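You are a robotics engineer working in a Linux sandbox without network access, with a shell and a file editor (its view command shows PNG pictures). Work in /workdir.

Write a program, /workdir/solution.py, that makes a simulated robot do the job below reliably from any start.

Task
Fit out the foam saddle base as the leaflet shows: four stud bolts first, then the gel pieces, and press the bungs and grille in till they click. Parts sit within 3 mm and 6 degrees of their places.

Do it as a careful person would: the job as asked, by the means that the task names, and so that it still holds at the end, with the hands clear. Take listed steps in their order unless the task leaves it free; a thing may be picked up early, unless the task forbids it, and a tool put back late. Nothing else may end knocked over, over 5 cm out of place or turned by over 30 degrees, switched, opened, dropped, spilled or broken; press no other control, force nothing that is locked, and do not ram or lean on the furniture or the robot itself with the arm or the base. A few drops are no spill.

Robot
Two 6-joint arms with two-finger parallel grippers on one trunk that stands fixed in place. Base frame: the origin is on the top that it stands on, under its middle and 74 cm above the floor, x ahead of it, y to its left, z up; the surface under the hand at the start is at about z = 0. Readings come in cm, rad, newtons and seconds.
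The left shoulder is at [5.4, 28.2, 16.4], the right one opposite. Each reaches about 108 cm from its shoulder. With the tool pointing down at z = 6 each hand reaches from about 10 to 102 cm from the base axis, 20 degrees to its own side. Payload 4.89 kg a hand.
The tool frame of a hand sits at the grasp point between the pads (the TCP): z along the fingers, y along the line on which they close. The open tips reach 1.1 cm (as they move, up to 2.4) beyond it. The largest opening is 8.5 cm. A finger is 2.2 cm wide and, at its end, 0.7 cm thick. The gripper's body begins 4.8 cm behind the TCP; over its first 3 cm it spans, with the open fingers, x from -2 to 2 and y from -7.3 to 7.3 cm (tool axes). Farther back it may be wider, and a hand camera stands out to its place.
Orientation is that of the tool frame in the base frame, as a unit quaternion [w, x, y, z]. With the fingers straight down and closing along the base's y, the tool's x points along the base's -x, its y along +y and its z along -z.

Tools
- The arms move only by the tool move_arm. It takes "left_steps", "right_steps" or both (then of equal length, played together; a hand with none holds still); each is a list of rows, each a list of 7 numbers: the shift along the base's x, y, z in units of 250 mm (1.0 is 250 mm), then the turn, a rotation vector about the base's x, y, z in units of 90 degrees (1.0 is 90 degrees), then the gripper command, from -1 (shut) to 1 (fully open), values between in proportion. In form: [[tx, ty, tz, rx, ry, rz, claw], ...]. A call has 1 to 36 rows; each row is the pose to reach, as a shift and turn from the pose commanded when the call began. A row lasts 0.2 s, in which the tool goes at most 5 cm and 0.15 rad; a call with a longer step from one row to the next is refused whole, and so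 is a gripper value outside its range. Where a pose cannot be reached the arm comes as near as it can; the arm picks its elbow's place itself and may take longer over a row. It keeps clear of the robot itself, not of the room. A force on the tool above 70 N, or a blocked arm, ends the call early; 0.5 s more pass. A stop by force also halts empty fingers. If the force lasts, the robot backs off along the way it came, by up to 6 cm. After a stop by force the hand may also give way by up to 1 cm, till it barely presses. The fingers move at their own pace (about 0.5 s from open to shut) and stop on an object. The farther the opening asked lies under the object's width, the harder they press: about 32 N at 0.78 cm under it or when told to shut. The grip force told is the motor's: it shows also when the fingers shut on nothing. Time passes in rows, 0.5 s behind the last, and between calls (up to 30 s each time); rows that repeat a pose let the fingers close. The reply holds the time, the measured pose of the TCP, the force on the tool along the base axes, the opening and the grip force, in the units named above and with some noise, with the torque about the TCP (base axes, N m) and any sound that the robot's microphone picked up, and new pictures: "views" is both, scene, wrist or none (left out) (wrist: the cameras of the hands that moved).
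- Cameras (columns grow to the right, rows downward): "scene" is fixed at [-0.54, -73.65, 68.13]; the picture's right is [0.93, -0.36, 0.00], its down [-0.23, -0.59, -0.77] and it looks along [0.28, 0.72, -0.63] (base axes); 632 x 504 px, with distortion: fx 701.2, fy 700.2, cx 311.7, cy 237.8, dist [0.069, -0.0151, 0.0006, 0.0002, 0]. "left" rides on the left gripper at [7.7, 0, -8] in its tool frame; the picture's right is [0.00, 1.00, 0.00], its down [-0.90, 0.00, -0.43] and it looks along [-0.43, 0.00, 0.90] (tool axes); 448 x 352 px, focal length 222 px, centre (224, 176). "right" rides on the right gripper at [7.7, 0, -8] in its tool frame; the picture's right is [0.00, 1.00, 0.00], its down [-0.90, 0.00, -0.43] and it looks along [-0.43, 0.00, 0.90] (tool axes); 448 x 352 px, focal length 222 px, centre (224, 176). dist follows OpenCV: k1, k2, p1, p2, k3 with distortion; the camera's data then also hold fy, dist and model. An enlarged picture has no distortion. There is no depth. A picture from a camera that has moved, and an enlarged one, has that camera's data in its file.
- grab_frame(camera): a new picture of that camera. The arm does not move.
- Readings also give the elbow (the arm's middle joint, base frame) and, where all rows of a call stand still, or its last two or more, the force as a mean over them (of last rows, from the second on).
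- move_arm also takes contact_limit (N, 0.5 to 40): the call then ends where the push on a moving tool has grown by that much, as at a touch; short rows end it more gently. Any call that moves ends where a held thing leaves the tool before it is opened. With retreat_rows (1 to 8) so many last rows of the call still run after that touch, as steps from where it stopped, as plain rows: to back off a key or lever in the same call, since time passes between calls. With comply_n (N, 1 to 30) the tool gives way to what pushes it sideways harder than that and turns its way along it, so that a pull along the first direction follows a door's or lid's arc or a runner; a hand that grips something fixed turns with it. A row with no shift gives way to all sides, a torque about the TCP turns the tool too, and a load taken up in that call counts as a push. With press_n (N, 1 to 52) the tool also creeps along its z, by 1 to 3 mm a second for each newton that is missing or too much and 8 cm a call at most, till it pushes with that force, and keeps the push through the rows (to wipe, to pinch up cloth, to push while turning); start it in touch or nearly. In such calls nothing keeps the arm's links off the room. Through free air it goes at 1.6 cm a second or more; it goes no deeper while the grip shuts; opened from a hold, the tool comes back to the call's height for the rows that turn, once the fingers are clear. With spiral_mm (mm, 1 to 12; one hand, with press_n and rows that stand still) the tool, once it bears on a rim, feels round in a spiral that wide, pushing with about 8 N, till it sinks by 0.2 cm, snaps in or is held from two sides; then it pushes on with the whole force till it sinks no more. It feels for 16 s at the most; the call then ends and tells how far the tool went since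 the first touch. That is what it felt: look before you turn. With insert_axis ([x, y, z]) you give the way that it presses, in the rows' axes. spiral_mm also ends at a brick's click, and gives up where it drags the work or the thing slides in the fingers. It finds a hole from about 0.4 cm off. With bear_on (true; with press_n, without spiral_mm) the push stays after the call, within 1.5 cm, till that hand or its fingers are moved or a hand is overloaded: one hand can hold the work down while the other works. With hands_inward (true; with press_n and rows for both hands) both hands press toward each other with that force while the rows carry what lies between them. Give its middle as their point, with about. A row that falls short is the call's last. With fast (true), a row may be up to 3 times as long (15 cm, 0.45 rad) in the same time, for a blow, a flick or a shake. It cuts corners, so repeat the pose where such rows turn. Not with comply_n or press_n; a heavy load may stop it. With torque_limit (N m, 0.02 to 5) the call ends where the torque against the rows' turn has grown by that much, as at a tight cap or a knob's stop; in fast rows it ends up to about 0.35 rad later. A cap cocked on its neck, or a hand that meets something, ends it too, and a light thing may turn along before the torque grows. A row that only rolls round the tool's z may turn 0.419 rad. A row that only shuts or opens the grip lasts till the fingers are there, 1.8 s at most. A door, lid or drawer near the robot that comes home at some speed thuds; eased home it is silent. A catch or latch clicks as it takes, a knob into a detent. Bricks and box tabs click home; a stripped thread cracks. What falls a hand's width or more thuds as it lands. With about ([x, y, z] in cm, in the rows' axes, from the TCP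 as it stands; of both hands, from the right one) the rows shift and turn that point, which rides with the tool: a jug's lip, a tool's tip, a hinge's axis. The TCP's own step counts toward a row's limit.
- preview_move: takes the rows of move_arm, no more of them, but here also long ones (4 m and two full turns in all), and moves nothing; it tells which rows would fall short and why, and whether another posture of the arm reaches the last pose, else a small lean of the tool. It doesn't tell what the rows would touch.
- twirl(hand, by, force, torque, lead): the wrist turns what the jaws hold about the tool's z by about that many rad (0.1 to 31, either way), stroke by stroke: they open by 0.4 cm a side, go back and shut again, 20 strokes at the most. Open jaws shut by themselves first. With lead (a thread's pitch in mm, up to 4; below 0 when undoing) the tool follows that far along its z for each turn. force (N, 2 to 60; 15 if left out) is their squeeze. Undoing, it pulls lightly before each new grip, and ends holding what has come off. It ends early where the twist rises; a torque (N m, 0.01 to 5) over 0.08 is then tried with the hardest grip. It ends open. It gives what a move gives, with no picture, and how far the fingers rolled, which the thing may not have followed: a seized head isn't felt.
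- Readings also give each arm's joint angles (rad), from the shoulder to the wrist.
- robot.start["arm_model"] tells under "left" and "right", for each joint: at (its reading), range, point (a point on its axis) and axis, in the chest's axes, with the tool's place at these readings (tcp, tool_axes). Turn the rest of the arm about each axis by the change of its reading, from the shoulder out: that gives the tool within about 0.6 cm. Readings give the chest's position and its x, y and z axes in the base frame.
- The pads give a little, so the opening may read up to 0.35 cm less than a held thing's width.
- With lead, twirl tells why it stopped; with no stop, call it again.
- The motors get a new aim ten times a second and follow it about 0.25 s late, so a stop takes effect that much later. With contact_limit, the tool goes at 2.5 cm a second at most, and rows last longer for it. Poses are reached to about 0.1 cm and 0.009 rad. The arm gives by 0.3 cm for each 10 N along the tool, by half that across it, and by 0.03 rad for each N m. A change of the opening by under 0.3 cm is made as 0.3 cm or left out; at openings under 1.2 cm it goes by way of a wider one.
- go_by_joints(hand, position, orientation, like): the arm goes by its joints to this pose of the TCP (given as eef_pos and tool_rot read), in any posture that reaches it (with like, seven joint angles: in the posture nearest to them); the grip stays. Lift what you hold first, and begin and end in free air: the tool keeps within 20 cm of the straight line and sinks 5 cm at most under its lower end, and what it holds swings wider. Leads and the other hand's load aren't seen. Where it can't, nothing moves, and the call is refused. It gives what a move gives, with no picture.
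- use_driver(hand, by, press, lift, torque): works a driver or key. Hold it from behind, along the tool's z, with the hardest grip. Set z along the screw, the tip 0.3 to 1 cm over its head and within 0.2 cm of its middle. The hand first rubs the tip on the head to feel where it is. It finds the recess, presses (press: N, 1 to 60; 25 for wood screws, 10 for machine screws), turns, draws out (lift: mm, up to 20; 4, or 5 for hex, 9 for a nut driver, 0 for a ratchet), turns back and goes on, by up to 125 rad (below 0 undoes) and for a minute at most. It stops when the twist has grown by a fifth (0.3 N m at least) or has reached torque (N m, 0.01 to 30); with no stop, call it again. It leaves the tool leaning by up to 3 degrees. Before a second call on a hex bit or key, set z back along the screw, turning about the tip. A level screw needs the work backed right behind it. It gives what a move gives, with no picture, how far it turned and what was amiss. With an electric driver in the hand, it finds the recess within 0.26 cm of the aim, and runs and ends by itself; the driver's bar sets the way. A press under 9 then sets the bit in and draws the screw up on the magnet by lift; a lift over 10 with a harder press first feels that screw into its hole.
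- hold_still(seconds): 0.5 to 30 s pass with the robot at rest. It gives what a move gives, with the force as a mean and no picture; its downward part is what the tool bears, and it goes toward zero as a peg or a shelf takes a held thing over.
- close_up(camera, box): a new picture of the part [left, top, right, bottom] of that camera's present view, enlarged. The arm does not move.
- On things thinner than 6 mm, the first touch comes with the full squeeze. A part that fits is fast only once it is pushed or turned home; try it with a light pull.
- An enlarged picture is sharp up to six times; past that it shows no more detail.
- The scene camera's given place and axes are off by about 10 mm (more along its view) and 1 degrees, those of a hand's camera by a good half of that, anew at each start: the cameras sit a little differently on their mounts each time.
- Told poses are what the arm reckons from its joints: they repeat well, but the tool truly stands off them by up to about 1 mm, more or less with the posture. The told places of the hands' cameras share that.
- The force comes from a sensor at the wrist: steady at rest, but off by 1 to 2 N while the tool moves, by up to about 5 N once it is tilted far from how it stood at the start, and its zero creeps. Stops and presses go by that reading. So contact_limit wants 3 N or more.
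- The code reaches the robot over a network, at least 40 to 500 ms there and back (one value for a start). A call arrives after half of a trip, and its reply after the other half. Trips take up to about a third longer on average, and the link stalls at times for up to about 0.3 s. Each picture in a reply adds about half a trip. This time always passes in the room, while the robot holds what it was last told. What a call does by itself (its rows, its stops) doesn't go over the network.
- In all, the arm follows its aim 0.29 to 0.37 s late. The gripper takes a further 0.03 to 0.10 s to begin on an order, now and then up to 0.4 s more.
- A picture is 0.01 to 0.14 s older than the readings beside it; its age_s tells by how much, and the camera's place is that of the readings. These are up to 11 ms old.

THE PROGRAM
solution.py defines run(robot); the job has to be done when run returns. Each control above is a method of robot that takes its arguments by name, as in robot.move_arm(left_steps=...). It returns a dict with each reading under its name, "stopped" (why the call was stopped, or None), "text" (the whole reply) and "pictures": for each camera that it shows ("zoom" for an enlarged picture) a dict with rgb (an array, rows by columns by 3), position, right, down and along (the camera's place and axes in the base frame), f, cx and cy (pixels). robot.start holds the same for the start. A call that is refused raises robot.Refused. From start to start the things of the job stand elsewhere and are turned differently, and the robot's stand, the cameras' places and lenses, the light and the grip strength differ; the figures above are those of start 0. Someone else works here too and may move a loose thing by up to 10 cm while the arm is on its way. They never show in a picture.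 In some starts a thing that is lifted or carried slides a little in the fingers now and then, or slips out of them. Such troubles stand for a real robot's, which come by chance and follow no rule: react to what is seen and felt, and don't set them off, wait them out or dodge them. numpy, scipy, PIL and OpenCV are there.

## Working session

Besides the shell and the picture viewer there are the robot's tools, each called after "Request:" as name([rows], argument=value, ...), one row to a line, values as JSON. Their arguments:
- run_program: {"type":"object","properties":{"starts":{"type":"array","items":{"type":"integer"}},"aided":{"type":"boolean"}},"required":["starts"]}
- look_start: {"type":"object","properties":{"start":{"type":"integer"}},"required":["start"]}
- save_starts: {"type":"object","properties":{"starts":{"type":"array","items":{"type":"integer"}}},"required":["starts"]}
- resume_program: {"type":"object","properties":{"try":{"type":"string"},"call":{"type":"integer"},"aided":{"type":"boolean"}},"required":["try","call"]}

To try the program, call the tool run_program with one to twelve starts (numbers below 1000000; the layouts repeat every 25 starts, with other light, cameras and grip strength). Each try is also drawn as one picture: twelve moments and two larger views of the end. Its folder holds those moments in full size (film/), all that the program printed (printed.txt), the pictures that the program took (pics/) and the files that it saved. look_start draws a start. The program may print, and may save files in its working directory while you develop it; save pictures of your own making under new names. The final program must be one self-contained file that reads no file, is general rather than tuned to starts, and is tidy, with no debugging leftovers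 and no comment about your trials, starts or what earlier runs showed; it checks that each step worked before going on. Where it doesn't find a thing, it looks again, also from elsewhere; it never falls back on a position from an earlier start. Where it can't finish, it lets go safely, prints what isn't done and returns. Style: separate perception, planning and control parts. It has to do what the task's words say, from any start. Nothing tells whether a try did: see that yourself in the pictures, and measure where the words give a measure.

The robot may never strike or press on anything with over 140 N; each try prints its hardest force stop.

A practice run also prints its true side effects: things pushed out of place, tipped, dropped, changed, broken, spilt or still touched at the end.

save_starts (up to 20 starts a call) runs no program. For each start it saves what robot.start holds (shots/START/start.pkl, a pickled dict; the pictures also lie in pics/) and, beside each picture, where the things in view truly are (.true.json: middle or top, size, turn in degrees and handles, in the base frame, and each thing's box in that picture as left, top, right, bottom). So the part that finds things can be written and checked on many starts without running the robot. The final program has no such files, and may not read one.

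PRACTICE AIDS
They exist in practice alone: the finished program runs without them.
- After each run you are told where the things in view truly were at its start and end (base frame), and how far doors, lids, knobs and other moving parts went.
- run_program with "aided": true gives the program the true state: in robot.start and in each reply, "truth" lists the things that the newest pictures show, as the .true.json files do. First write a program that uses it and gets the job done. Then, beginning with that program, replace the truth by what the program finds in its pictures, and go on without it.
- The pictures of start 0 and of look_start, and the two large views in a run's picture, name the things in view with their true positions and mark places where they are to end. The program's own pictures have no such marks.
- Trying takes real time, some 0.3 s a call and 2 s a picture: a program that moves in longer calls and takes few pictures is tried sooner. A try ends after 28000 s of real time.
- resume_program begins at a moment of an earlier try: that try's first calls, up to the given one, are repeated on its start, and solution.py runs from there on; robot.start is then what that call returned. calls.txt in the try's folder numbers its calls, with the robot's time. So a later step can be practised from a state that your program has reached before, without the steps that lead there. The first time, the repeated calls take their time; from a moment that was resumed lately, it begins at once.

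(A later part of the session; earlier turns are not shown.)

View /workdir/view/a.png

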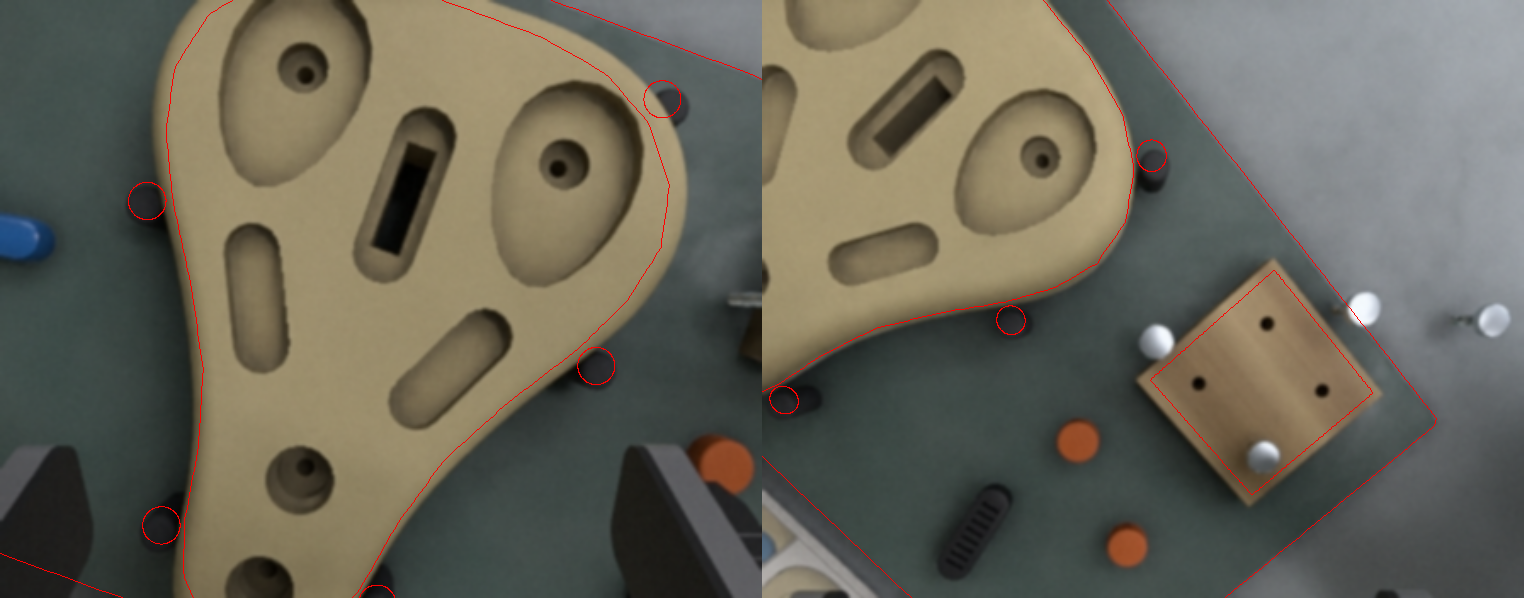

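```bash
cd /workdir && cat dev/build.sh && wc -l dev/src/*.py && cat dev/src/00_head.py dev/src/10_models.py dev/src/15_terrain.py
```

```text
#!/bin/bash
# usage: build.sh [tail.py]
cd /workdir; cat dev/src/*.py $1 > solution.py; python3 -c "import solution"
  122 dev/src/00_head.py
  127 dev/src/10_models.py
   80 dev/src/15_terrain.py
   57 dev/src/20_picture.py
   95 dev/src/22_edges.py
   93 dev/src/24_saddle.py
  191 dev/src/26_parts.py
  765 total
"""Fit out the foam saddle base: stud bolts, gel pads and strips, then bungs and grille.

Lengths are in cm, angles in rad, forces in N.  Poses are 4 x 4 matrices in the base frame.
The file has five parts: geometry, models, perception, planning and control.
"""
from dataclasses import dataclass, field
from itertools import product

import cv2
import numpy as np
from numpy.linalg import inv, norm
from scipy.spatial.transform import Rotation

# ======================================================================================
# Geometry
# ======================================================================================

X, Y, Z = np.eye(3)
DOWN = np.diag([-1.0, 1.0, -1.0])  # the tool pointing down, camera toward the robot


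def turn(vector):
    return cv2.Rodrigues(np.asarray(vector, float))[0]


def turn_vector(rotation):
    return Rotation.from_matrix(rotation).as_rotvec()


def turn_between(a, b):
    """The shortest rotation that takes the unit vector a to b."""
    axis = np.cross(a, b)
    return turn(axis / max(norm(axis), 1e-9) * np.arctan2(norm(axis), a @ b))


def frame(rotation=np.eye(3), position=(0.0, 0.0, 0.0)):
    pose = np.eye(4)
    pose[:3, :3], pose[:3, 3] = rotation, position
    return pose


def flat(x, y, z, yaw=0.0):
    return frame(turn(Z * yaw), (x, y, z))


def shifted(pose, shift):
    return frame(pose[:3, :3], pose[:3, 3] + shift)


def nudged(pose, step):
    """The pose after a shift step[:3] and a turn step[3:], both in its own axes."""
    return pose @ frame(turn(step[3:]), step[:3])


def step_between(a, b):
    """The step for which nudged(a, step) is b."""
    change = inv(a) @ b
    return np.r_[change[:3, 3], turn_vector(change[:3, :3])]


def place(pose, points):
    return np.asarray(points, float) @ pose[:3, :3].T + pose[:3, 3]


def unit(vectors):
    return vectors / np.maximum(norm(vectors, axis=-1, keepdims=True), 1e-9)


def wrap(angle):
    return (angle + np.pi) % (2 * np.pi) - np.pi


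def bearing(vector):
    return np.arctan2(vector[1], vector[0])


def angle_between(a, b):
    return np.arccos(np.clip(a @ b, -1, 1))


def egg(half_length, half_width, taper=0.0, corners=32):
    t = np.arange(corners) * 2 * np.pi / corners
    return np.c_[half_length * np.cos(t), half_width * np.sin(t) * (1 - taper * np.cos(t))]


def disc(radius):
    return egg(radius, radius)


def stadium(length, width):
    t = np.linspace(-np.pi / 2, np.pi / 2, 9)
    end = np.c_[length - width + width * np.cos(t), width * np.sin(t)] / 2
    return np.r_[end, -end]


def rectangle(x0, x1, y0, y1):
    return np.array([[x0, y0], [x1, y0], [x1, y1], [x0, y1]], float)


def at_height(outline, z):
    return np.c_[outline, np.full(len(outline), z)]


def box_points(xs, ys, zs, pitch):
    """Points about `pitch` apart on the faces of a box."""
    spans = np.array([xs, ys, zs], float)
    axes = [np.linspace(a, b, int(np.ceil(abs(b - a) / pitch)) + 1) for a, b in spans]
    grid = np.stack(np.meshgrid(*axes), -1).reshape(-1, 3)
    return grid[(np.isclose(grid, spans[:, 0]) | np.isclose(grid, spans[:, 1])).any(1)]


def along_loop(loop, count):
    """Evenly spaced points on a closed polygon, and its direction at each."""
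    sides = np.roll(loop, -1, 0) - loop
    lengths = norm(sides, axis=1)
    ends = np.cumsum(lengths)
    at = (np.arange(count) + 0.5) / count * ends[-1]
    side = np.searchsorted(ends, at)
    direction = unit(sides[side])
    return loop[side] + direction * (at - ends[side] + lengths[side])[:, None], direction


# ======================================================================================
# Models: the kit, the work board and the hand
# ======================================================================================

@dataclass(eq=False)
class Kind:
    """A sort of part.  Its frame is in the middle of its underside, x along it, z up."""
    name: str
    colour: str
    length: float
    width: float
    height: float
    solids: list          # convex pieces, as corner points
    seatings: int         # ways round that it fits its seat; 0 if it is round
    clicks: bool = False

    @property
    def corners(self):
        return np.vstack(self.solids)

    def middle(self, pose):
        return place(pose, Z * self.height / 2)


def prism(outline, profile):
    """Corners of a solid whose outline(inset) is stacked at the (height, inset) pairs."""
    return np.vstack([at_height(outline(inset), z) for z, inset in profile])


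def pad_outline(inset):
    return egg(3.8 - inset, 2.5 - inset, 0.18, 20)


def strip_outline(inset):
    return stadium(5.3 - 2 * inset, 1.9 - 2 * inset)


def grille_outline(inset):
    return stadium(6.5 - 2 * inset, 2.1 - 2 * inset)


def bung_outline(inset):
    return disc(1.18 - inset)


GEL_PROFILE = [(0, 0.15), (0.15, 0), (1.2, 0), (1.48, 0.1)]
PLUG_PROFILE = [(0, 0.15), (0.15, 0), (1.5, 0), (1.6, 0.1)]
SHANK_LENGTH, SHANK_RADIUS, HEAD_RADIUS = 4.0, 0.3, 0.9

BOLT = Kind("stud bolt", "metal", 1.8, 1.8, 4.7, [
    prism(disc, [(SHANK_LENGTH, HEAD_RADIUS), (4.62, HEAD_RADIUS), (4.7, 0.82)]),
    prism(disc, [(0, SHANK_RADIUS), (SHANK_LENGTH, SHANK_RADIUS)])], 0)
PAD = Kind("large gel pad", "blue", 7.6, 5.0, 1.6, [prism(pad_outline, GEL_PROFILE)], 1)
STRIP = Kind("slim gel strip", "blue", 5.3, 1.9, 1.6, [prism(strip_outline, GEL_PROFILE)], 2)
BUNG = Kind("bung", "orange", 2.36, 2.36, 1.6, [prism(bung_outline, PLUG_PROFILE)], 0, True)
GRILLE = Kind("grille", "black", 6.5, 2.1, 1.6, [prism(grille_outline, PLUG_PROFILE)], 2, True)
KINDS = [BOLT, PAD, STRIP, BUNG, GRILLE]

# The saddle frame lies in the flat top of the base, with x toward its nose.
SADDLE_TOP, BOARD_TOP = 7.5, 1.2                   # over the table
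POCKET_DEPTH, BORE_DEPTH, PLAY = 1.0, 1.9, 0.07
BORE_RADIUS, HOLE_RADIUS = 0.96, 0.36


@dataclass(eq=False)
class Seat:
    """Where a part belongs, and the rim of its recess, in the saddle frame."""
    name: str
    kind: Kind
    pose: np.ndarray
    rim: np.ndarray


def bore(where, x, y):
    return Seat(f"{where} {BOLT.name}", BOLT, flat(x, y, -BORE_DEPTH - SHANK_LENGTH),
                at_height(disc(BORE_RADIUS) + (x, y), -POCKET_DEPTH))


def pocket(where, kind, outline, x, y, degrees=0):
    pose = flat(x, y, -POCKET_DEPTH, np.radians(degrees))
    return Seat(f"{where} {kind.name}", kind, pose,
                place(pose, at_height(outline(-PLAY), POCKET_DEPTH)))


SEATS = [  # in the order of the work
    bore("right", -7.2, -5.2), bore("left", -7.2, 5.2),
    bore("front nose", 11.2, 0), bore("rear nose", 7.0, 0),
    pocket("left", PAD, pad_outline, -6.2, 5.2), pocket("right", PAD, pad_outline, -6.2, -5.2),
    pocket("left", STRIP, strip_outline, 1.39, 3.7, -26),
    pocket("right", STRIP, strip_outline, 1.39, -3.7, 26),
    pocket("front", BUNG, bung_outline, 11.2, 0), pocket("rear", BUNG, bung_outline, 7.0, 0),
    pocket("vent", GRILLE, grille_outline, -3.9, 0)]

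SADDLE_SIDE = np.array([(-12.3, 3.0), (-11.8, 6.0), (-10.5, 8.3), (-8.5, 9.9), (-6.0, 10.45),
                        (-3.5, 9.9), (-1.0, 8.7), (2.0, 6.8), (5.0, 5.2), (8.0, 4.3),
                        (11.0, 3.8), (13.0, 3.1), (14.2, 2.0), (14.75, 0.7)])
SADDLE_OUTLINE = np.r_[SADDLE_SIDE, SADDLE_SIDE[::-1] * (1, -1)]
BOARD_OUTLINE = rectangle(-15.5, 16.5, -31, 31)
RACK_OUTLINE, RACK_TOP = rectangle(-13, -4, 17, 26), 3.6
PEGS = [(x, side * y) for x, y in [(-11.6, 8.4), (-0.6, 9.6), (11.4, 4.6)] for side in (1, -1)]
PEG_RADIUS, PEG_TOP = 0.75, 4.6
LEAFLET_FOOT, LEAFLET_SLOPE, LEAFLET_TOP = 18.0, 1.75, 27.0

FULL_OPENING, FINGER_HALF_WIDTH = 8.5, 1.1
CAMERA_TILT = np.radians(25.48)
CAMERA_MOUNT = frame(turn(-Y * CAMERA_TILT) @ turn(Z * np.pi / 2), (7.68, 0, -8.0))


def tip_reach(opening):
    """How far the finger tips stand beyond the TCP; they swing on parallel links."""
    return np.sqrt(5.75 ** 2 - (opening / 2 - 0.55) ** 2) - 3.3


def finger_boxes(opening):
    """The fingers as boxes (x span, y span, z span) in the tool frame, tips first."""
    tip, half = tip_reach(opening), opening / 2
    shapes = [(FINGER_HALF_WIDTH, half, half + 0.75, tip - 1.7, tip),
              (FINGER_HALF_WIDTH, half, half + 1.6, tip - 3.8, tip - 1.7),
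              (2.0, half, min(half + 4.5, 7.3), -4.8, tip - 3.8),
              (2.0, 0, 7.3, -8.0, -4.8)]
    return [((-x, x), (side * y0, side * y1), (z0, z1))
            for x, y0, y1, z0, z1 in shapes for side in (1, -1)]


BODY_BOXES = [((-4.2, 4.2), (-4.8, 4.8), (-29, -7.8)), ((4.2, 10.5), (-2.6, 2.6), (-14, -6.8))]


@dataclass(eq=False)
class Part:
    """A loose part as it was last seen."""
    kind: Kind
    pose: np.ndarray
    quality: float = 1.0

    @property
    def middle(self):
        return self.kind.middle(self.pose)

    @property
    def solids(self):
        return [place(self.pose, solid) for solid in self.kind.solids]


class Terrain:
    """A height map of the table with the board, the saddle, the leaflet and given parts."""
    PITCH, CORNER, CELLS = 0.1, np.array([-50.0, -75.0]), (1500, 1000)

    def __init__(self, saddle, parts=()):
        self.saddle, self.to_saddle = saddle, inv(saddle)
        self.map = np.zeros(self.CELLS, np.float32)
        ahead = self.CORNER[0] + self.PITCH * np.arange(self.CELLS[1]) - LEAFLET_FOOT
        self.raise_to(rectangle(LEAFLET_FOOT, 50, -36, 36), 1.0)
        self.map *= np.clip(1 + ahead * LEAFLET_SLOPE, 0, LEAFLET_TOP).astype(np.float32)
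        self.raise_to(BOARD_OUTLINE, BOARD_TOP)
        self.raise_to(RACK_OUTLINE, RACK_TOP)
        for peg in PEGS:
            self.raise_to(disc(PEG_RADIUS) + peg, PEG_TOP)
        self.raise_to(SADDLE_OUTLINE, SADDLE_TOP)
        for seat in SEATS:
            cv2.fillPoly(self.map, [self.cells(seat.rim)], SADDLE_TOP - POCKET_DEPTH)
        for solid in (solid for part in parts for solid in part.solids):
            outline = cv2.convexHull(place(self.to_saddle, solid)[:, :2].astype(np.float32))
            self.raise_to(outline[:, 0], solid[:, 2].max())
        self.widened = {0: self.map}

    def cells(self, local):
        cells = ((local[..., :2] - self.CORNER) / self.PITCH).round().astype(np.int32)
        return np.clip(cells, 0, np.array(self.CELLS[::-1], np.int32) - 1)

    def raise_to(self, outline, z):
        cells = self.cells(outline)
        (left, top), (right, bottom) = cells.min(0), cells.max(0) + 1
        patch = self.map[top:bottom, left:right]
        shape = cv2.fillPoly(np.zeros_like(patch), [cells - cells.min(0)], float(z))
        np.maximum(patch, shape, out=patch)

    def height(self, points, radius=0):
        """The greatest height within a radius of each point."""
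        if radius not in self.widened:
            size = 2 * round(radius / self.PITCH) + 1
            brush = cv2.getStructuringElement(cv2.MORPH_ELLIPSE, (size, size))
            self.widened[radius] = cv2.dilate(self.map, brush)
        cells = self.cells(place(self.to_saddle, points))
        return self.widened[radius][cells[..., 1], cells[..., 0]]

    def clearance(self, points, radius=0):
        return (points[..., 2] - self.height(points, radius)).min()

    def hides(self, points, camera):
        """Which points cannot be seen from the camera's position."""
        way = points + unit(camera - points) * np.array([0.1, 0.7, 1.5, 2.5, 4, 6])[:, None, None]
        return (way[..., 2] < self.height(way) - 0.25).any(0)

    def in_work_area(self, point):
        x, y, _ = place(self.to_saddle, point)
        return -40 < x < LEAFLET_FOOT + (12 if abs(y) > 34 else 0.5) and abs(y) < 58

    def under(self, picture, pixel, lift):
        """The point on a pixel's ray that lies `lift` over the terrain."""
        levels = (SADDLE_TOP, SADDLE_TOP - POCKET_DEPTH, RACK_TOP, BOARD_TOP, 0.0)
        for level in levels:
            point = picture.on_level(pixel, level + lift)[0]
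            if self.height(point) > level - 0.05:
                break
        return point
```

```bash
cd /workdir && cat dev/src/20_picture.py dev/src/22_edges.py dev/src/24_saddle.py
```

```text
# ======================================================================================
# Perception
# ======================================================================================

def read_image(image, pixels):
    """Bilinear samples of an image at an (n, m, 2) array of pixel positions."""
    return cv2.remap(image, pixels.astype(np.float32), None, cv2.INTER_LINEAR,
                     borderMode=cv2.BORDER_REPLICATE)


class Picture:
    """A hand camera's picture with its geometry; `eye` corrects the told camera pose."""

    def __init__(self, data, eye, mount, opening):
        axes = Rotation.from_matrix(np.c_[data["right"], data["down"], data["along"]])
        self.told = frame(axes.as_matrix(), data["position"])
        self.pose = self.told @ eye
        self.tool = self.told @ inv(mount)
        self.opening = opening
        self.focal = data["f"]
        self.centre = np.array([data["cx"], data["cy"]]) - 0.5
        self.rgb = cv2.GaussianBlur(np.asarray(data["rgb"], np.float32), (0, 0), 0.8)
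        self.size = np.array(self.rgb.shape[1::-1])

    def project(self, points, camera=None):
        camera = self.pose if camera is None else camera
        local = (points - camera[:3, 3]) @ camera[:3, :3]
        return local[..., :2] / np.maximum(local[..., 2:], 0.1) * self.focal + self.centre

    def on_level(self, pixels, z):
        """Where the rays through these pixels meet the level z."""
        rays = at_height((np.atleast_2d(pixels) - self.centre) / self.focal, 1.0)
        rays = rays @ self.pose[:3, :3].T
        return self.pose[:3, 3] + rays * (z - self.pose[2, 3]) / np.minimum(rays[:, 2:], -0.05)

    def scale(self, point):
        """Pixels per cm at a point."""
        return self.focal / max((point - self.pose[:3, 3]) @ self.pose[:3, 2], 0.1)

    def cover(self, solids, margin=0):
        """Mask of what these convex solids cover."""
        mask = np.zeros(self.rgb.shape[:2], np.uint8)
        for solid in solids:
            pixels = np.clip(self.project(solid), -9000, 9000).round().astype(np.int32)
            cv2.fillConvexPoly(mask, cv2.convexHull(pixels), 1)
        return cv2.dilate(mask, np.ones((2 * margin + 1,) * 2, np.uint8)).astype(bool)

    def fingers(self, margin=3):
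        return self.cover([place(self.tool, list(product(*box)))
                           for box in finger_boxes(self.opening)], margin)

    def shows(self, pixels, hidden):
        """Which pixel positions are inside the picture and outside the mask `hidden`."""
        column, row = np.moveaxis(np.clip(pixels, 0, self.size - 1).round().astype(int), -1, 0)
        return ((pixels > 3) & (pixels < self.size - 4)).all(-1) & ~hidden[row, column]


def ramp(values, low, high):
    return np.clip((values - low) / (high - low), 0, 1).astype(np.float32)


def likeness(picture, colour):
    """How much each pixel looks like this material, from 0 to 1."""
    red, green, blue = np.moveaxis(picture.rgb, 2, 0)
    warm, reddish = (red - blue) / (red + blue + 10), (red - green) / (red + green + 10)
    grey = picture.rgb.mean(2)
    if colour == "blue":
        return ramp(-warm, 0.08, 0.42)
    if colour == "orange":
        return ramp(reddish, 0.12, 0.3)
    if colour == "foam":
        return ramp(warm, 0.07, 0.15) * ramp(-warm, -0.5, -0.4) * ramp(grey, 40, 60)
    neutral = ramp(-abs(warm + 0.01), -0.2, -0.1)
    if colour == "black":
        return ramp(-grey / np.percentile(grey, 60), -0.75, -0.45) * neutral
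    return neutral * ramp(reddish, -0.075, -0.035) * ramp(grey, 45, 70)


def grain(picture):
    """The usual colour change from one pixel to the next where there is no edge."""
    return float(np.median(norm(np.diff(picture.rgb[::4], axis=1), axis=2))) + 0.15


def find_edges(image, pixels, normals, reach, floor):
    """Distance along each outward normal to the outline that the image shows near there.

    A one-channel image must fall across the outline; a colour image need only change.
    Of several clear edges the nearer and outer one wins.  Also tells where one was found.
    """
    steps = np.arange(-np.ceil(reach) - 1, np.ceil(reach) + 1.1, 0.5)
    profile = read_image(image, pixels[:, None] + normals[:, None] * steps[:, None])
    change = profile[:, :-2] - profile[:, 2:]
    strength = norm(change, axis=2) if change.ndim == 3 else change
    before, here, after = strength[:, :-2], strength[:, 1:-1], strength[:, 2:]
    steps = steps[2:-2]
    peaks = (here >= before) & (here > after) & (here > floor)
    clear = np.maximum(0.25 * here.max(1, keepdims=True), floor)
    merit = peaks * here / (abs(here) + clear) * np.exp(-0.5 * (steps / reach - 0.25) ** 2)
    best = np.arange(len(pixels)), merit.argmax(1)
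    bend = np.minimum(before[best] - 2 * here[best] + after[best], -1e-6)
    return steps[best[1]] + np.clip((before[best] - after[best]) / bend, -1, 1) / 4, peaks[best]


@dataclass
class Edges:
    """Model points paired with the picture's edges that they should lie on."""
    picture: Picture
    points: np.ndarray
    pixels: np.ndarray
    normals: np.ndarray
    sought: int

    @classmethod
    def search(cls, picture, image, floor, reach, points, pixels, normals):
        if not len(points):
            return cls(picture, points, pixels, normals, 0)
        offsets, found = find_edges(image, pixels, normals, reach, floor)
        pixels = pixels + normals * offsets[:, None]
        return cls(picture, points[found], pixels[found], normals[found], len(points))

    def misses(self, pose, camera=None):
        seen = self.picture.project(place(pose, self.points), camera)
        return ((seen - self.pixels) * self.normals).sum(1)


def robust_step(misses, size, spread, prior):
    """The step that makes misses(step) small, ignoring outliers, and prior(step) small."""
    probes = np.eye(size) * 1e-4
    step = np.zeros(size)
    (miss, slope), (pull, pull_slope) = [
        (f(step), np.transpose([f(probe) - f(step) for probe in probes]) / 1e-4)
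        for f in (misses, prior)]
    for width in (3 * spread, 2 * spread, spread, spread):
        weighted = slope.T / (1 + ((miss + slope @ step) / width) ** 2)
        step = -np.linalg.solve(weighted @ slope + pull_slope.T @ pull_slope,
                                weighted @ miss + pull_slope.T @ pull)
    return step


def fit_pose(pose, edges, spread, expected, slack):
    """The pose that fits the edges best and is within about `slack` of the expected one."""
    step = robust_step(lambda s: np.concatenate([e.misses(nudged(pose, s)) for e in edges]),
                       6, spread, lambda s: step_between(expected, nudged(pose, s)) / slack)
    return nudged(pose, step)


def agreement(pose, edges, tolerance):
    """The share of the sought points that lie on an edge."""
    hits = sum((abs(e.misses(pose)) < tolerance).sum() for e in edges)
    return hits / max(sum(e.sought for e in edges), 30)


def rim_edges(picture, saddle, reach, covering=()):
    """The edges near the rims of the saddle's recesses, save where solids cover them."""
    loops = [along_loop(seat.rim, int(12 * seat.kind.length + 10))
             for seat in SEATS if seat.kind is not BOLT or seat.pose[0, 3] < 0]
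    points, directions = (np.vstack(each) for each in zip(*loops))
    pixels = picture.project(place(saddle, points))
    ahead = unit(picture.project(place(saddle, points + 0.01 * directions)) - pixels)
    normals = np.c_[-ahead[:, 1], ahead[:, 0]]
    seen = picture.shows(pixels, picture.fingers() | picture.cover(covering, 2))
    return Edges.search(picture, picture.rgb, 3 * grain(picture), reach,
                        points[seen], pixels[seen], normals[seen])


def fit_saddle(picture, saddle, reaches, slack, covering=()):
    """The saddle's pose refined on its rims, and how well they agree."""
    expected = saddle
    for reach in reaches:
        edges = [rim_edges(picture, saddle, reach, covering)]
        saddle = fit_pose(saddle, edges, reach / 4, expected, slack)
    return saddle, agreement(saddle, edges, 1.0)


def snap_saddle(picture, guess):
    """Fit the saddle from a guess that may be a cm or two off."""
    slack = np.array([2, 2, 0.5, 0.005, 0.005, 0.1])
    fits = [fit_saddle(picture, guess @ flat(x, y, 0), (8, 6, 4, 3, 2), slack)
            for x, y in product((0, -0.9, 0.9), repeat=2)]
    return max(fits, key=lambda fit: fit[1])


def blobs(mask, least):
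    """The pixel positions of each patch of the mask with at least so many pixels."""
    count, labels, stats, _ = cv2.connectedComponentsWithStats(mask.astype(np.uint8))
    return [np.argwhere(labels == i)[:, ::-1] for i in range(1, count)
            if stats[i, cv2.CC_STAT_AREA] >= least]


def footprint(picture, pixels, z):
    """Middle, heading, length and width of a patch, laid out on the level z."""
    hull = picture.on_level(cv2.convexHull(pixels.astype(np.float32))[:, 0], z)[:, :2]
    m = cv2.moments(hull.astype(np.float32))
    yaw = 0.5 * np.arctan2(2 * m["mu11"], m["mu20"] - m["mu02"])
    length, width = np.ptp(hull @ turn(Z * yaw)[:2, :2], axis=0)
    return np.r_[np.array([m["m10"], m["m01"]]) / max(m["m00"], 1e-6), z], yaw, length, width


def find_saddle(picture):
    """The saddle's pose in a picture from high above, or None."""
    foam = (likeness(picture, "foam") > 0.5).astype(np.uint8)
    warmth = (picture.rgb[..., 0] - picture.rgb[..., 2]) * foam
    for least in (0, 25, 40, 55):
        mask = cv2.morphologyEx((warmth > least).astype(np.uint8), cv2.MORPH_OPEN, np.ones((3, 3)))
        for pixels in blobs(mask, 1200):
            middle, yaw, length, width = footprint(picture, pixels, SADDLE_TOP)
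            if 21 < length < 33 and 15 < width < 26:
                for way in (0, np.pi):
                    saddle, quality = snap_saddle(picture, flat(*middle, yaw + way) @ flat(0.7, 0, 0))
                    if quality > 0.6:
                        return saddle
    return None


def levelled(saddle):
    return flat(*saddle[:3, 3], bearing(saddle[:3, 0]))


def calibrate(pictures, saddle):
    """The camera's offset on its mount and the saddle's pose, from views all round it."""
    views = []
    for picture in pictures:
        seen, quality = snap_saddle(picture, saddle)
        if quality > 0.55:
            views.append(rim_edges(picture, seen, 2))
    if len(views) < 3:
        return None
    # Unknowns: the camera's offset, the saddle's, and the arm's small error in each view.
    slack = np.r_[2, 2, 2, 0.03, 0.03, 0.03, 5, 5, 0.01, 1e-5, 1e-5, 0.3,
                  np.tile([0.08] * 3 + [0.0005] * 3, len(views))]
    saddle = flat(*saddle[:2, 3], SADDLE_TOP, bearing(saddle[:3, 0]))

    def misses(x):
        eye, base, *errors = x.reshape(-1, 6)
        return np.concatenate([v.misses(nudged(saddle, base), nudged(v.picture.told, eye + error))
                               for v, error in zip(views, errors)])

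    x = np.zeros(len(slack))
    for spread in (20, 2, 0.5):
        x = x + robust_step(lambda s: misses(x + s), len(x), spread, lambda s: (x + s) / slack)
    if np.median(abs(misses(x))) > 0.8:
        return None
    return nudged(np.eye(4), x[:6]), nudged(saddle, x[6:12])
```

```bash
cd /workdir && cat dev/src/26_parts.py; cat dev/lib0.py; cat dev/t_cal.py; cat dev/mont.py
```

```text
def silhouette(picture, solids, pose, spacing=0.12):
    """Points on the outline of convex solids at a pose, their pixels and outward normals."""
    hulls = []
    for solid in solids:
        corners = picture.project(place(pose, solid))
        order = cv2.convexHull(corners.astype(np.float32), returnPoints=False)[:, 0]
        sides = unit(np.roll(corners[order], -1, 0) - corners[order])
        hulls.append((solid[order], corners[order], np.c_[sides[:, 1], -sides[:, 0]]))
    outlines = []
    for loop, _, _ in hulls:
        girth = norm(loop - np.roll(loop, 1, 0), axis=1).sum()
        points, directions = along_loop(loop, int(girth / spacing) + 1)
        pixels = picture.project(place(pose, points))
        ahead = unit(picture.project(place(pose, points + 0.01 * directions)) - pixels)
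        outer = np.ones(len(points), bool)
        for other, corners, normals in hulls:
            if other is not loop:
                outer &= (pixels @ normals.T - (corners * normals).sum(1)).max(1) > 1
        outlines.append((points[outer], pixels[outer], np.c_[ahead[:, 1], -ahead[:, 0]][outer]))
    return [np.vstack(each) for each in zip(*outlines)]


class Tracker:
    """Fits the outline of one kind of part to a set of pictures."""

    def __init__(self, kind, pictures, terrain=None):
        self.kind, self.pictures, self.terrain = kind, pictures, terrain
        self.hidden = [p.fingers() for p in pictures]
        self.plain = [(p.rgb, 2.5 * grain(p)) for p in pictures]
        self.tinted = (self.plain if kind.colour in ("metal", "black") else
                       [(likeness(p, kind.colour), 0.06) for p in pictures])

    def edges(self, pose, reach, images):
        found = []
        for picture, hidden, (image, floor) in zip(self.pictures, self.hidden, images):
            points, pixels, normals = silhouette(picture, self.kind.solids, pose)
            seen = picture.shows(pixels, hidden)
            if self.terrain:
                seen &= ~self.terrain.hides(place(pose, points), picture.pose[:3, 3])
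            span = np.clip(reach * picture.scale(pose[:3, 3]), 2, 60)
            found.append(Edges.search(picture, image, floor, span,
                                      points[seen], pixels[seen], normals[seen]))
        return found

    def fit(self, pose, slack, coarse=(), fine=(0.12, 0.08, 0.05), expected=None):
        """The part found near a pose; the reaches say how far each round looks, in cm."""
        expected = pose if expected is None else expected
        scale = np.median([p.scale(pose[:3, 3]) for p in self.pictures])
        for reaches, images in ((coarse, self.tinted), (fine, self.plain)):
            for reach in reaches:
                edges = self.edges(pose, reach, images)
                pose = fit_pose(pose, edges, max(reach * scale, 2) / 3, expected, slack)
        tolerance = max(0.6, 0.02 * scale)
        quality = np.mean([agreement(pose, edges, k * tolerance) for k in (0.5, 1, 2)])
        return Part(self.kind, pose, quality)


LOOSE_SLACK = np.array([1, 1, 0.3, 0.1, 0.1, 0.5])


def about_middle(kind, rotation, middle):
    return frame(rotation, middle - rotation[:, 2] * kind.height / 2)


def rest_turns(kind, yaw):
    """The ways in which a part may lie along a heading, the upright ones first."""
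    if kind is BUNG:
        return [np.eye(3)] + [turn(Z * a) @ turn(Y * np.pi / 2) for a in np.arange(4) * np.pi / 4]
    if kind is PAD:
        return [turn(Z * (yaw + way)) @ turn(X * roll) for roll in (0, np.pi) for way in (0, np.pi)]
    return [turn(Z * yaw) @ turn(X * roll * np.pi / 2) for roll in (0, 1, -1, 2)]


def find_coloured(kind, pictures, terrain, wanted):
    """Parts of a kind that stands out by its colour, at places where wanted(point) holds."""
    tracker, parts = Tracker(kind, pictures, terrain), []
    for picture, hidden in zip(pictures, tracker.hidden):
        scale = picture.focal / max(picture.pose[2, 3], 10)
        brush = cv2.getStructuringElement(cv2.MORPH_ELLIPSE, (2 * int(0.2 * scale) + 1,) * 2)
        like = likeness(picture, kind.colour) * ~hidden
        for level in (0.5, 0.95, 0.15):
            mask = cv2.morphologyEx((like > level).astype(np.uint8), cv2.MORPH_CLOSE, brush)
            for pixels in blobs(cv2.morphologyEx(mask, cv2.MORPH_OPEN, brush), scale ** 2):
                z = terrain.under(picture, pixels.mean(0), kind.height / 2)[2]
                middle, yaw, length, width = footprint(picture, pixels, z)
                if (-1.3 < length - kind.length < 2.2 and -1.2 < width - kind.width < 1.8
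                        and wanted(middle) and all(norm(middle - p.middle) > 1.8 for p in parts)):
                    fits = [tracker.fit(about_middle(kind, rotation, middle), LOOSE_SLACK,
                                        (0.6, 0.4, 0.3, 0.2)) for rotation in rest_turns(kind, yaw)]
                    best = max(fits, key=lambda p: p.quality + 0.04 * (p.pose[2, 2] > 0.8))
                    if best.quality > 0.45:
                        parts.append(best)
    return parts


def edge_field(picture, blur):
    """Edge direction as a doubled angle, at most 1 long however strong the edge is."""
    dx, dy = (cv2.Sobel(picture.rgb, cv2.CV_32F, *order) / 8 for order in ((1, 0), (0, 1)))
    doubled = np.dstack([(dx * dx - dy * dy).sum(2), 2 * (dx * dy).sum(2)])
    energy = (dx * dx + dy * dy).sum(2, keepdims=True) + (3 * grain(picture)) ** 2
    return cv2.GaussianBlur(doubled / energy, (0, 0), blur).view(np.complex64)[..., 0]


def glints(picture, terrain):
    """Places where something small and colourless stands out from its surroundings."""
    scale = picture.focal / max(picture.pose[2, 3], 10)
    around = cv2.medianBlur(picture.rgb.astype(np.uint8), min(2 * int(2.2 * scale) + 1, 201))
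    odd = norm(picture.rgb - around, axis=2) > 28
    mask = odd & (likeness(picture, "metal") > 0.5) & ~picture.fingers()
    return [terrain.under(picture, pixel, lift) for pixels in blobs(mask, 0.12 * scale ** 2)
            for pixel in pixels[len(pixels) // 8::max(int(scale ** 2), len(pixels) // 4)]
            for lift in (0.6, 2.3, 4.5)]


def bolt_stances(terrain, spot):
    """How a bolt may rest near a spot: rotation, solids to look for, height of its middle."""
    ring = spot + at_height(np.r_[disc(1.5), disc(4)], 0)
    levels = {round(float(z), 1) for z in terrain.height(ring)}
    for level in sorted(levels & {0.0, BOARD_TOP, RACK_TOP, SADDLE_TOP - POCKET_DEPTH, SADDLE_TOP}):
        if level <= RACK_TOP:
            yield np.eye(3), BOLT.solids[:1], min(level, BOARD_TOP) + BOLT.height / 2
        yield turn(X * np.pi), BOLT.solids, level + BOLT.height / 2
        leans = [(81, 0.65)]
        if any(0.5 < other - level < 1.5 for other in levels):
            leans += [(105, 1.4), (65, 1.3)]
        for (tilt, height), yaw in product(leans, np.radians(range(0, 360, 10))):
            yield turn(Z * yaw) @ turn(Y * np.radians(tilt)), BOLT.solids, level + height


def find_bolts(pictures, terrain, wanted):
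    """Bolts, found by sliding their outline over the edges around each glint."""
    tracker, cell = Tracker(BOLT, pictures, terrain), 3.0
    fields = [edge_field(p, 0.07 * p.focal / max(p.pose[2, 3], 10)) * ~hidden
              for p, hidden in zip(pictures, tracker.hidden)]
    cells = {tuple(np.round(spot[:2] / cell)) for p in pictures for spot in glints(p, terrain)
             if wanted(spot)}
    steps = np.arange(-cell / 2, cell / 2, 0.15)
    grid = at_height(np.array(list(product(steps, steps))), 0)
    guesses = []
    for spot in (np.r_[np.array(index) * cell, 0] for index in sorted(cells)):
        views = [(p, f) for p, f, hidden in zip(pictures, fields, tracker.hidden)
                 if p.shows(p.project(spot + grid[::21] + Z * (terrain.height(spot) + 2)), hidden).any()]
        scored = []
        for rotation, solids, height in bolt_stances(terrain, spot) if views else ():
            middle = spot + Z * height
            pose, score, weight = about_middle(BOLT, rotation, middle), 0, 0.3
            for picture, edges in views:
                _, pixels, normals = silhouette(picture, solids, pose, 0.3)
                slide = picture.project(middle + grid) - picture.project(middle)
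                at = (pixels + slide[:, None]).round().astype(int)
                inside = ((at >= 0) & (at < picture.size)).all(2)
                seen = edges[at[..., 1] * inside, at[..., 0] * inside] * inside
                score = score + (seen @ (normals[:, 0] - 1j * normals[:, 1]) ** 2).real / len(pixels)
                weight = weight + inside.mean(1)
            score = score / np.maximum(weight, 1.3)
            scored.append((score.max(), shifted(pose, grid[score.argmax()])))
        guesses += sorted(scored, key=lambda guess: -guess[0])[:3]
    parts = []
    for score, pose in sorted(guesses, key=lambda guess: -guess[0])[:40]:
        if score > 0.15:
            part = tracker.fit(pose, np.array([0.5, 0.5, 0.1, 0.02, 0.02, 0.01]), (0.25, 0.2))
            part.score = score
            part.metal = metal_share(part, pictures)
            parts.append(part)
    kept = []
    for part in sorted(parts, key=lambda p: -p.quality - p.score):
        if part.quality > 0.35 and all(norm(bolt_head(part) - bolt_head(k)) > 1.6 for k in kept):
            kept.append(part)
    return kept


def bolt_head(part):
    return place(part.pose, Z * (SHANK_LENGTH + BOLT.height) / 2)


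def metal_share(part, pictures):
    """How much the head of a supposed bolt looks like metal."""
    points, shares = bolt_head(part) + box_points(*[(-0.3, 0.3)] * 3, 0.3), []
    for picture in pictures:
        pixels = picture.project(points)
        if picture.shows(pixels, picture.fingers()).all():
            shares.append(read_image(likeness(picture, "metal"), pixels[None]).mean())
    return np.mean(shares) if shares else 0.0


def find_parts(kind, pictures, terrain, wanted):
    if kind is BOLT:
        return find_bolts(pictures, terrain, wanted)
    return find_coloured(kind, pictures, terrain, wanted)


import numpy as np, cv2, pickle
from scipy.spatial.transform import Rotation as Rot
def quat_R(q): return Rot.from_quat([q[1],q[2],q[3],q[0]]).as_matrix()
DOWN=np.diag([-1.,1,-1])
def Rz(a): return Rot.from_rotvec([0,0,a]).as_matrix()
def Ry(a): return Rot.from_rotvec([0,a,0]).as_matrix()
def Rx(a): return Rot.from_rotvec([a,0,0]).as_matrix()
class Bot:
    def __init__(s,robot):
        s.r=robot; s.last=robot.start
        s.p={h:np.array(s.last[h+'_eef_pos'],float) for h in('left','right')}
        s.R={h:quat_R(s.last[h+'_tool_rot']) for h in('left','right')}
        s.g={h:s.last[h+'_width'] for h in('left','right')}
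        s.log=[]
    def rows(s,h,way,step=4.5,turn=0.14):
        p0,R0=s.p[h],s.R[h]; p,R=p0,R0; rows=[]
        for (q,Q,g) in way:
            q=p if q is None else np.array(q,float); Q=R if Q is None else Q
            g=s.g[h] if g is None else g
            rv=Rot.from_matrix(Q@R.T).as_rotvec()
            n=max(1,int(np.ceil(max(np.linalg.norm(q-p)/step,np.linalg.norm(rv)/turn))))
            for i in range(1,n+1):
                rows.append((p+(q-p)*i/n,Rot.from_rotvec(rv*i/n).as_matrix()@R,g))
            p,R=q,Q; s.g[h]=g
        return rows
    def go(s,h,way,step=4.5,**kw):
        rows=s.rows(h,way,step)
        while rows:
            part,rows=rows[:36],rows[36:]
            st=[[*((p-s.p[h])/25),*(Rot.from_matrix(R@s.R[h].T).as_rotvec()/(np.pi/2)),float(np.clip(g/4.25-1,-1,1))] for p,R,g in part]
            s.last=s.r.move_arm(**{h+'_steps':[[float(x) for x in r] for r in st]},**kw)
            s.p[h],s.R[h]=part[-1][0],part[-1][1]
            l=s.last
            print('go',h,s.p[h].round(2),'->',l[h+'_eef_pos'],'rerr',Rot.from_matrix(quat_R(l[h+'_tool_rot'])@s.R[h].T).as_rotvec().round(3),'F',l[h+'_wrist_force'],'w',l[h+'_width'],l[h+'_gripper_force'],l['stopped'],'t',l['time_s'])
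            if l['stopped']:
                s.p[h]=np.array(l[h+'_eef_pos'],float); break
        return s.last
    def shot(s,cam,box=None):
        r=s.r.grab_frame(camera=cam) if box is None else s.r.close_up(camera=cam,box=[int(b) for b in box])
        s.log.append(dict(r,state={k:v for k,v in s.last.items() if k not in ("pictures","truth")},cam=cam)); return r
    def proj(s,h,P):
        R=s.R[h]; c=s.p[h]+R@[7.7,0,-8]; d=np.array(P)-c
        z=d@(R@[-.432,0,.902]); return np.array([224+222*d@(R@[0,1,0])/z,176+222*d@(R@[-.902,0,-.432])/z]),z
    def zoom(s,h,P,size):
        uv,z=s.proj(h,P); r=max(222*size/2/z,30); 
        return s.shot(h,[uv[0]-r*1.27,uv[1]-r,uv[0]+r*1.27,uv[1]+r])
    def view(s,h,P,dist,yaw,tilt):
        # camera looks at P from dist; tilt = angle of optical axis from vertical
        R=Rz(np.radians(yaw))@Ry(0.447-np.radians(tilt))@DOWN
        c=np.array(P)-dist*(R@[-.432,0,.902])
        s.go(h,[(c-R@[7.7,0,-8],R,None)]+[(None,None,None)]*2)
import sys;sys.path[:0]=['.','dev']
from solution import *
from mont import mont
import pickle,time
np.set_printoptions(precision=3,suppress=True,linewidth=150)
def pic(l,eye=np.eye(4)): return Picture(list(l['pictures'].values())[0],eye,CAMERA_MOUNT,l['state'][l['cam']+'_width'])
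if __name__=='__main__':
  C={}
  for s in (1,13,17):
    L=pickle.load(open(f'runs/007_start{s}/log.pkl','rb'))
    for h in('right','left'):
        t=time.time()
        S=find_saddle(pic([l for l in L if l['tag']=='over' and l['cam']==h][0]))
        P=[l for l in L if l['tag']=='cal' and l['cam']==h]
        eye,S2=calibrate([pic(l) for l in P],S); C[s,h]=eye,S2
        print(s,h,S[:3,3],step_between(np.eye(4),eye),step_between(np.eye(4),S2),time.time()-t)
        for l in P:
            S3,q=fit_saddle(pic(l,eye),S2,(3,2),np.array([1,1,1e-4,1e-5,1e-5,.1])); print('    ',step_between(S2,S3)[[0,1,5]],round(q,2),end='')
        print()
  pickle.dump(C,open('dev/cal.pkl','wb'))
import sys,cv2,numpy as np,os
def mont(ims,cols,out,scale=1):
    h=max(i.shape[0] for i in ims); w=max(i.shape[1] for i in ims)
    ims=[np.pad(i,((0,h-i.shape[0]),(0,w-i.shape[1]),(0,0))) for i in ims]
    while len(ims)%cols: ims.append(ims[0]*0)
    m=np.vstack([np.hstack(ims[i:i+cols]) for i in range(0,len(ims),cols)])
    if scale!=1: m=cv2.resize(m,None,fx=scale,fy=scale,interpolation=cv2.INTER_AREA if scale<1 else cv2.INTER_CUBIC)
    cv2.imwrite(out,m)
if __name__=='__main__':
    out,cols,scale=sys.argv[1],int(sys.argv[2]),float(sys.argv[3]); ims=[]
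    for f in sys.argv[4:]:
        i=cv2.imread(f); cv2.putText(i,os.path.basename(f)[:-4],(4,16),0,.55,(0,0,255),2); ims.append(i)
    mont(ims,cols,out,scale)
```

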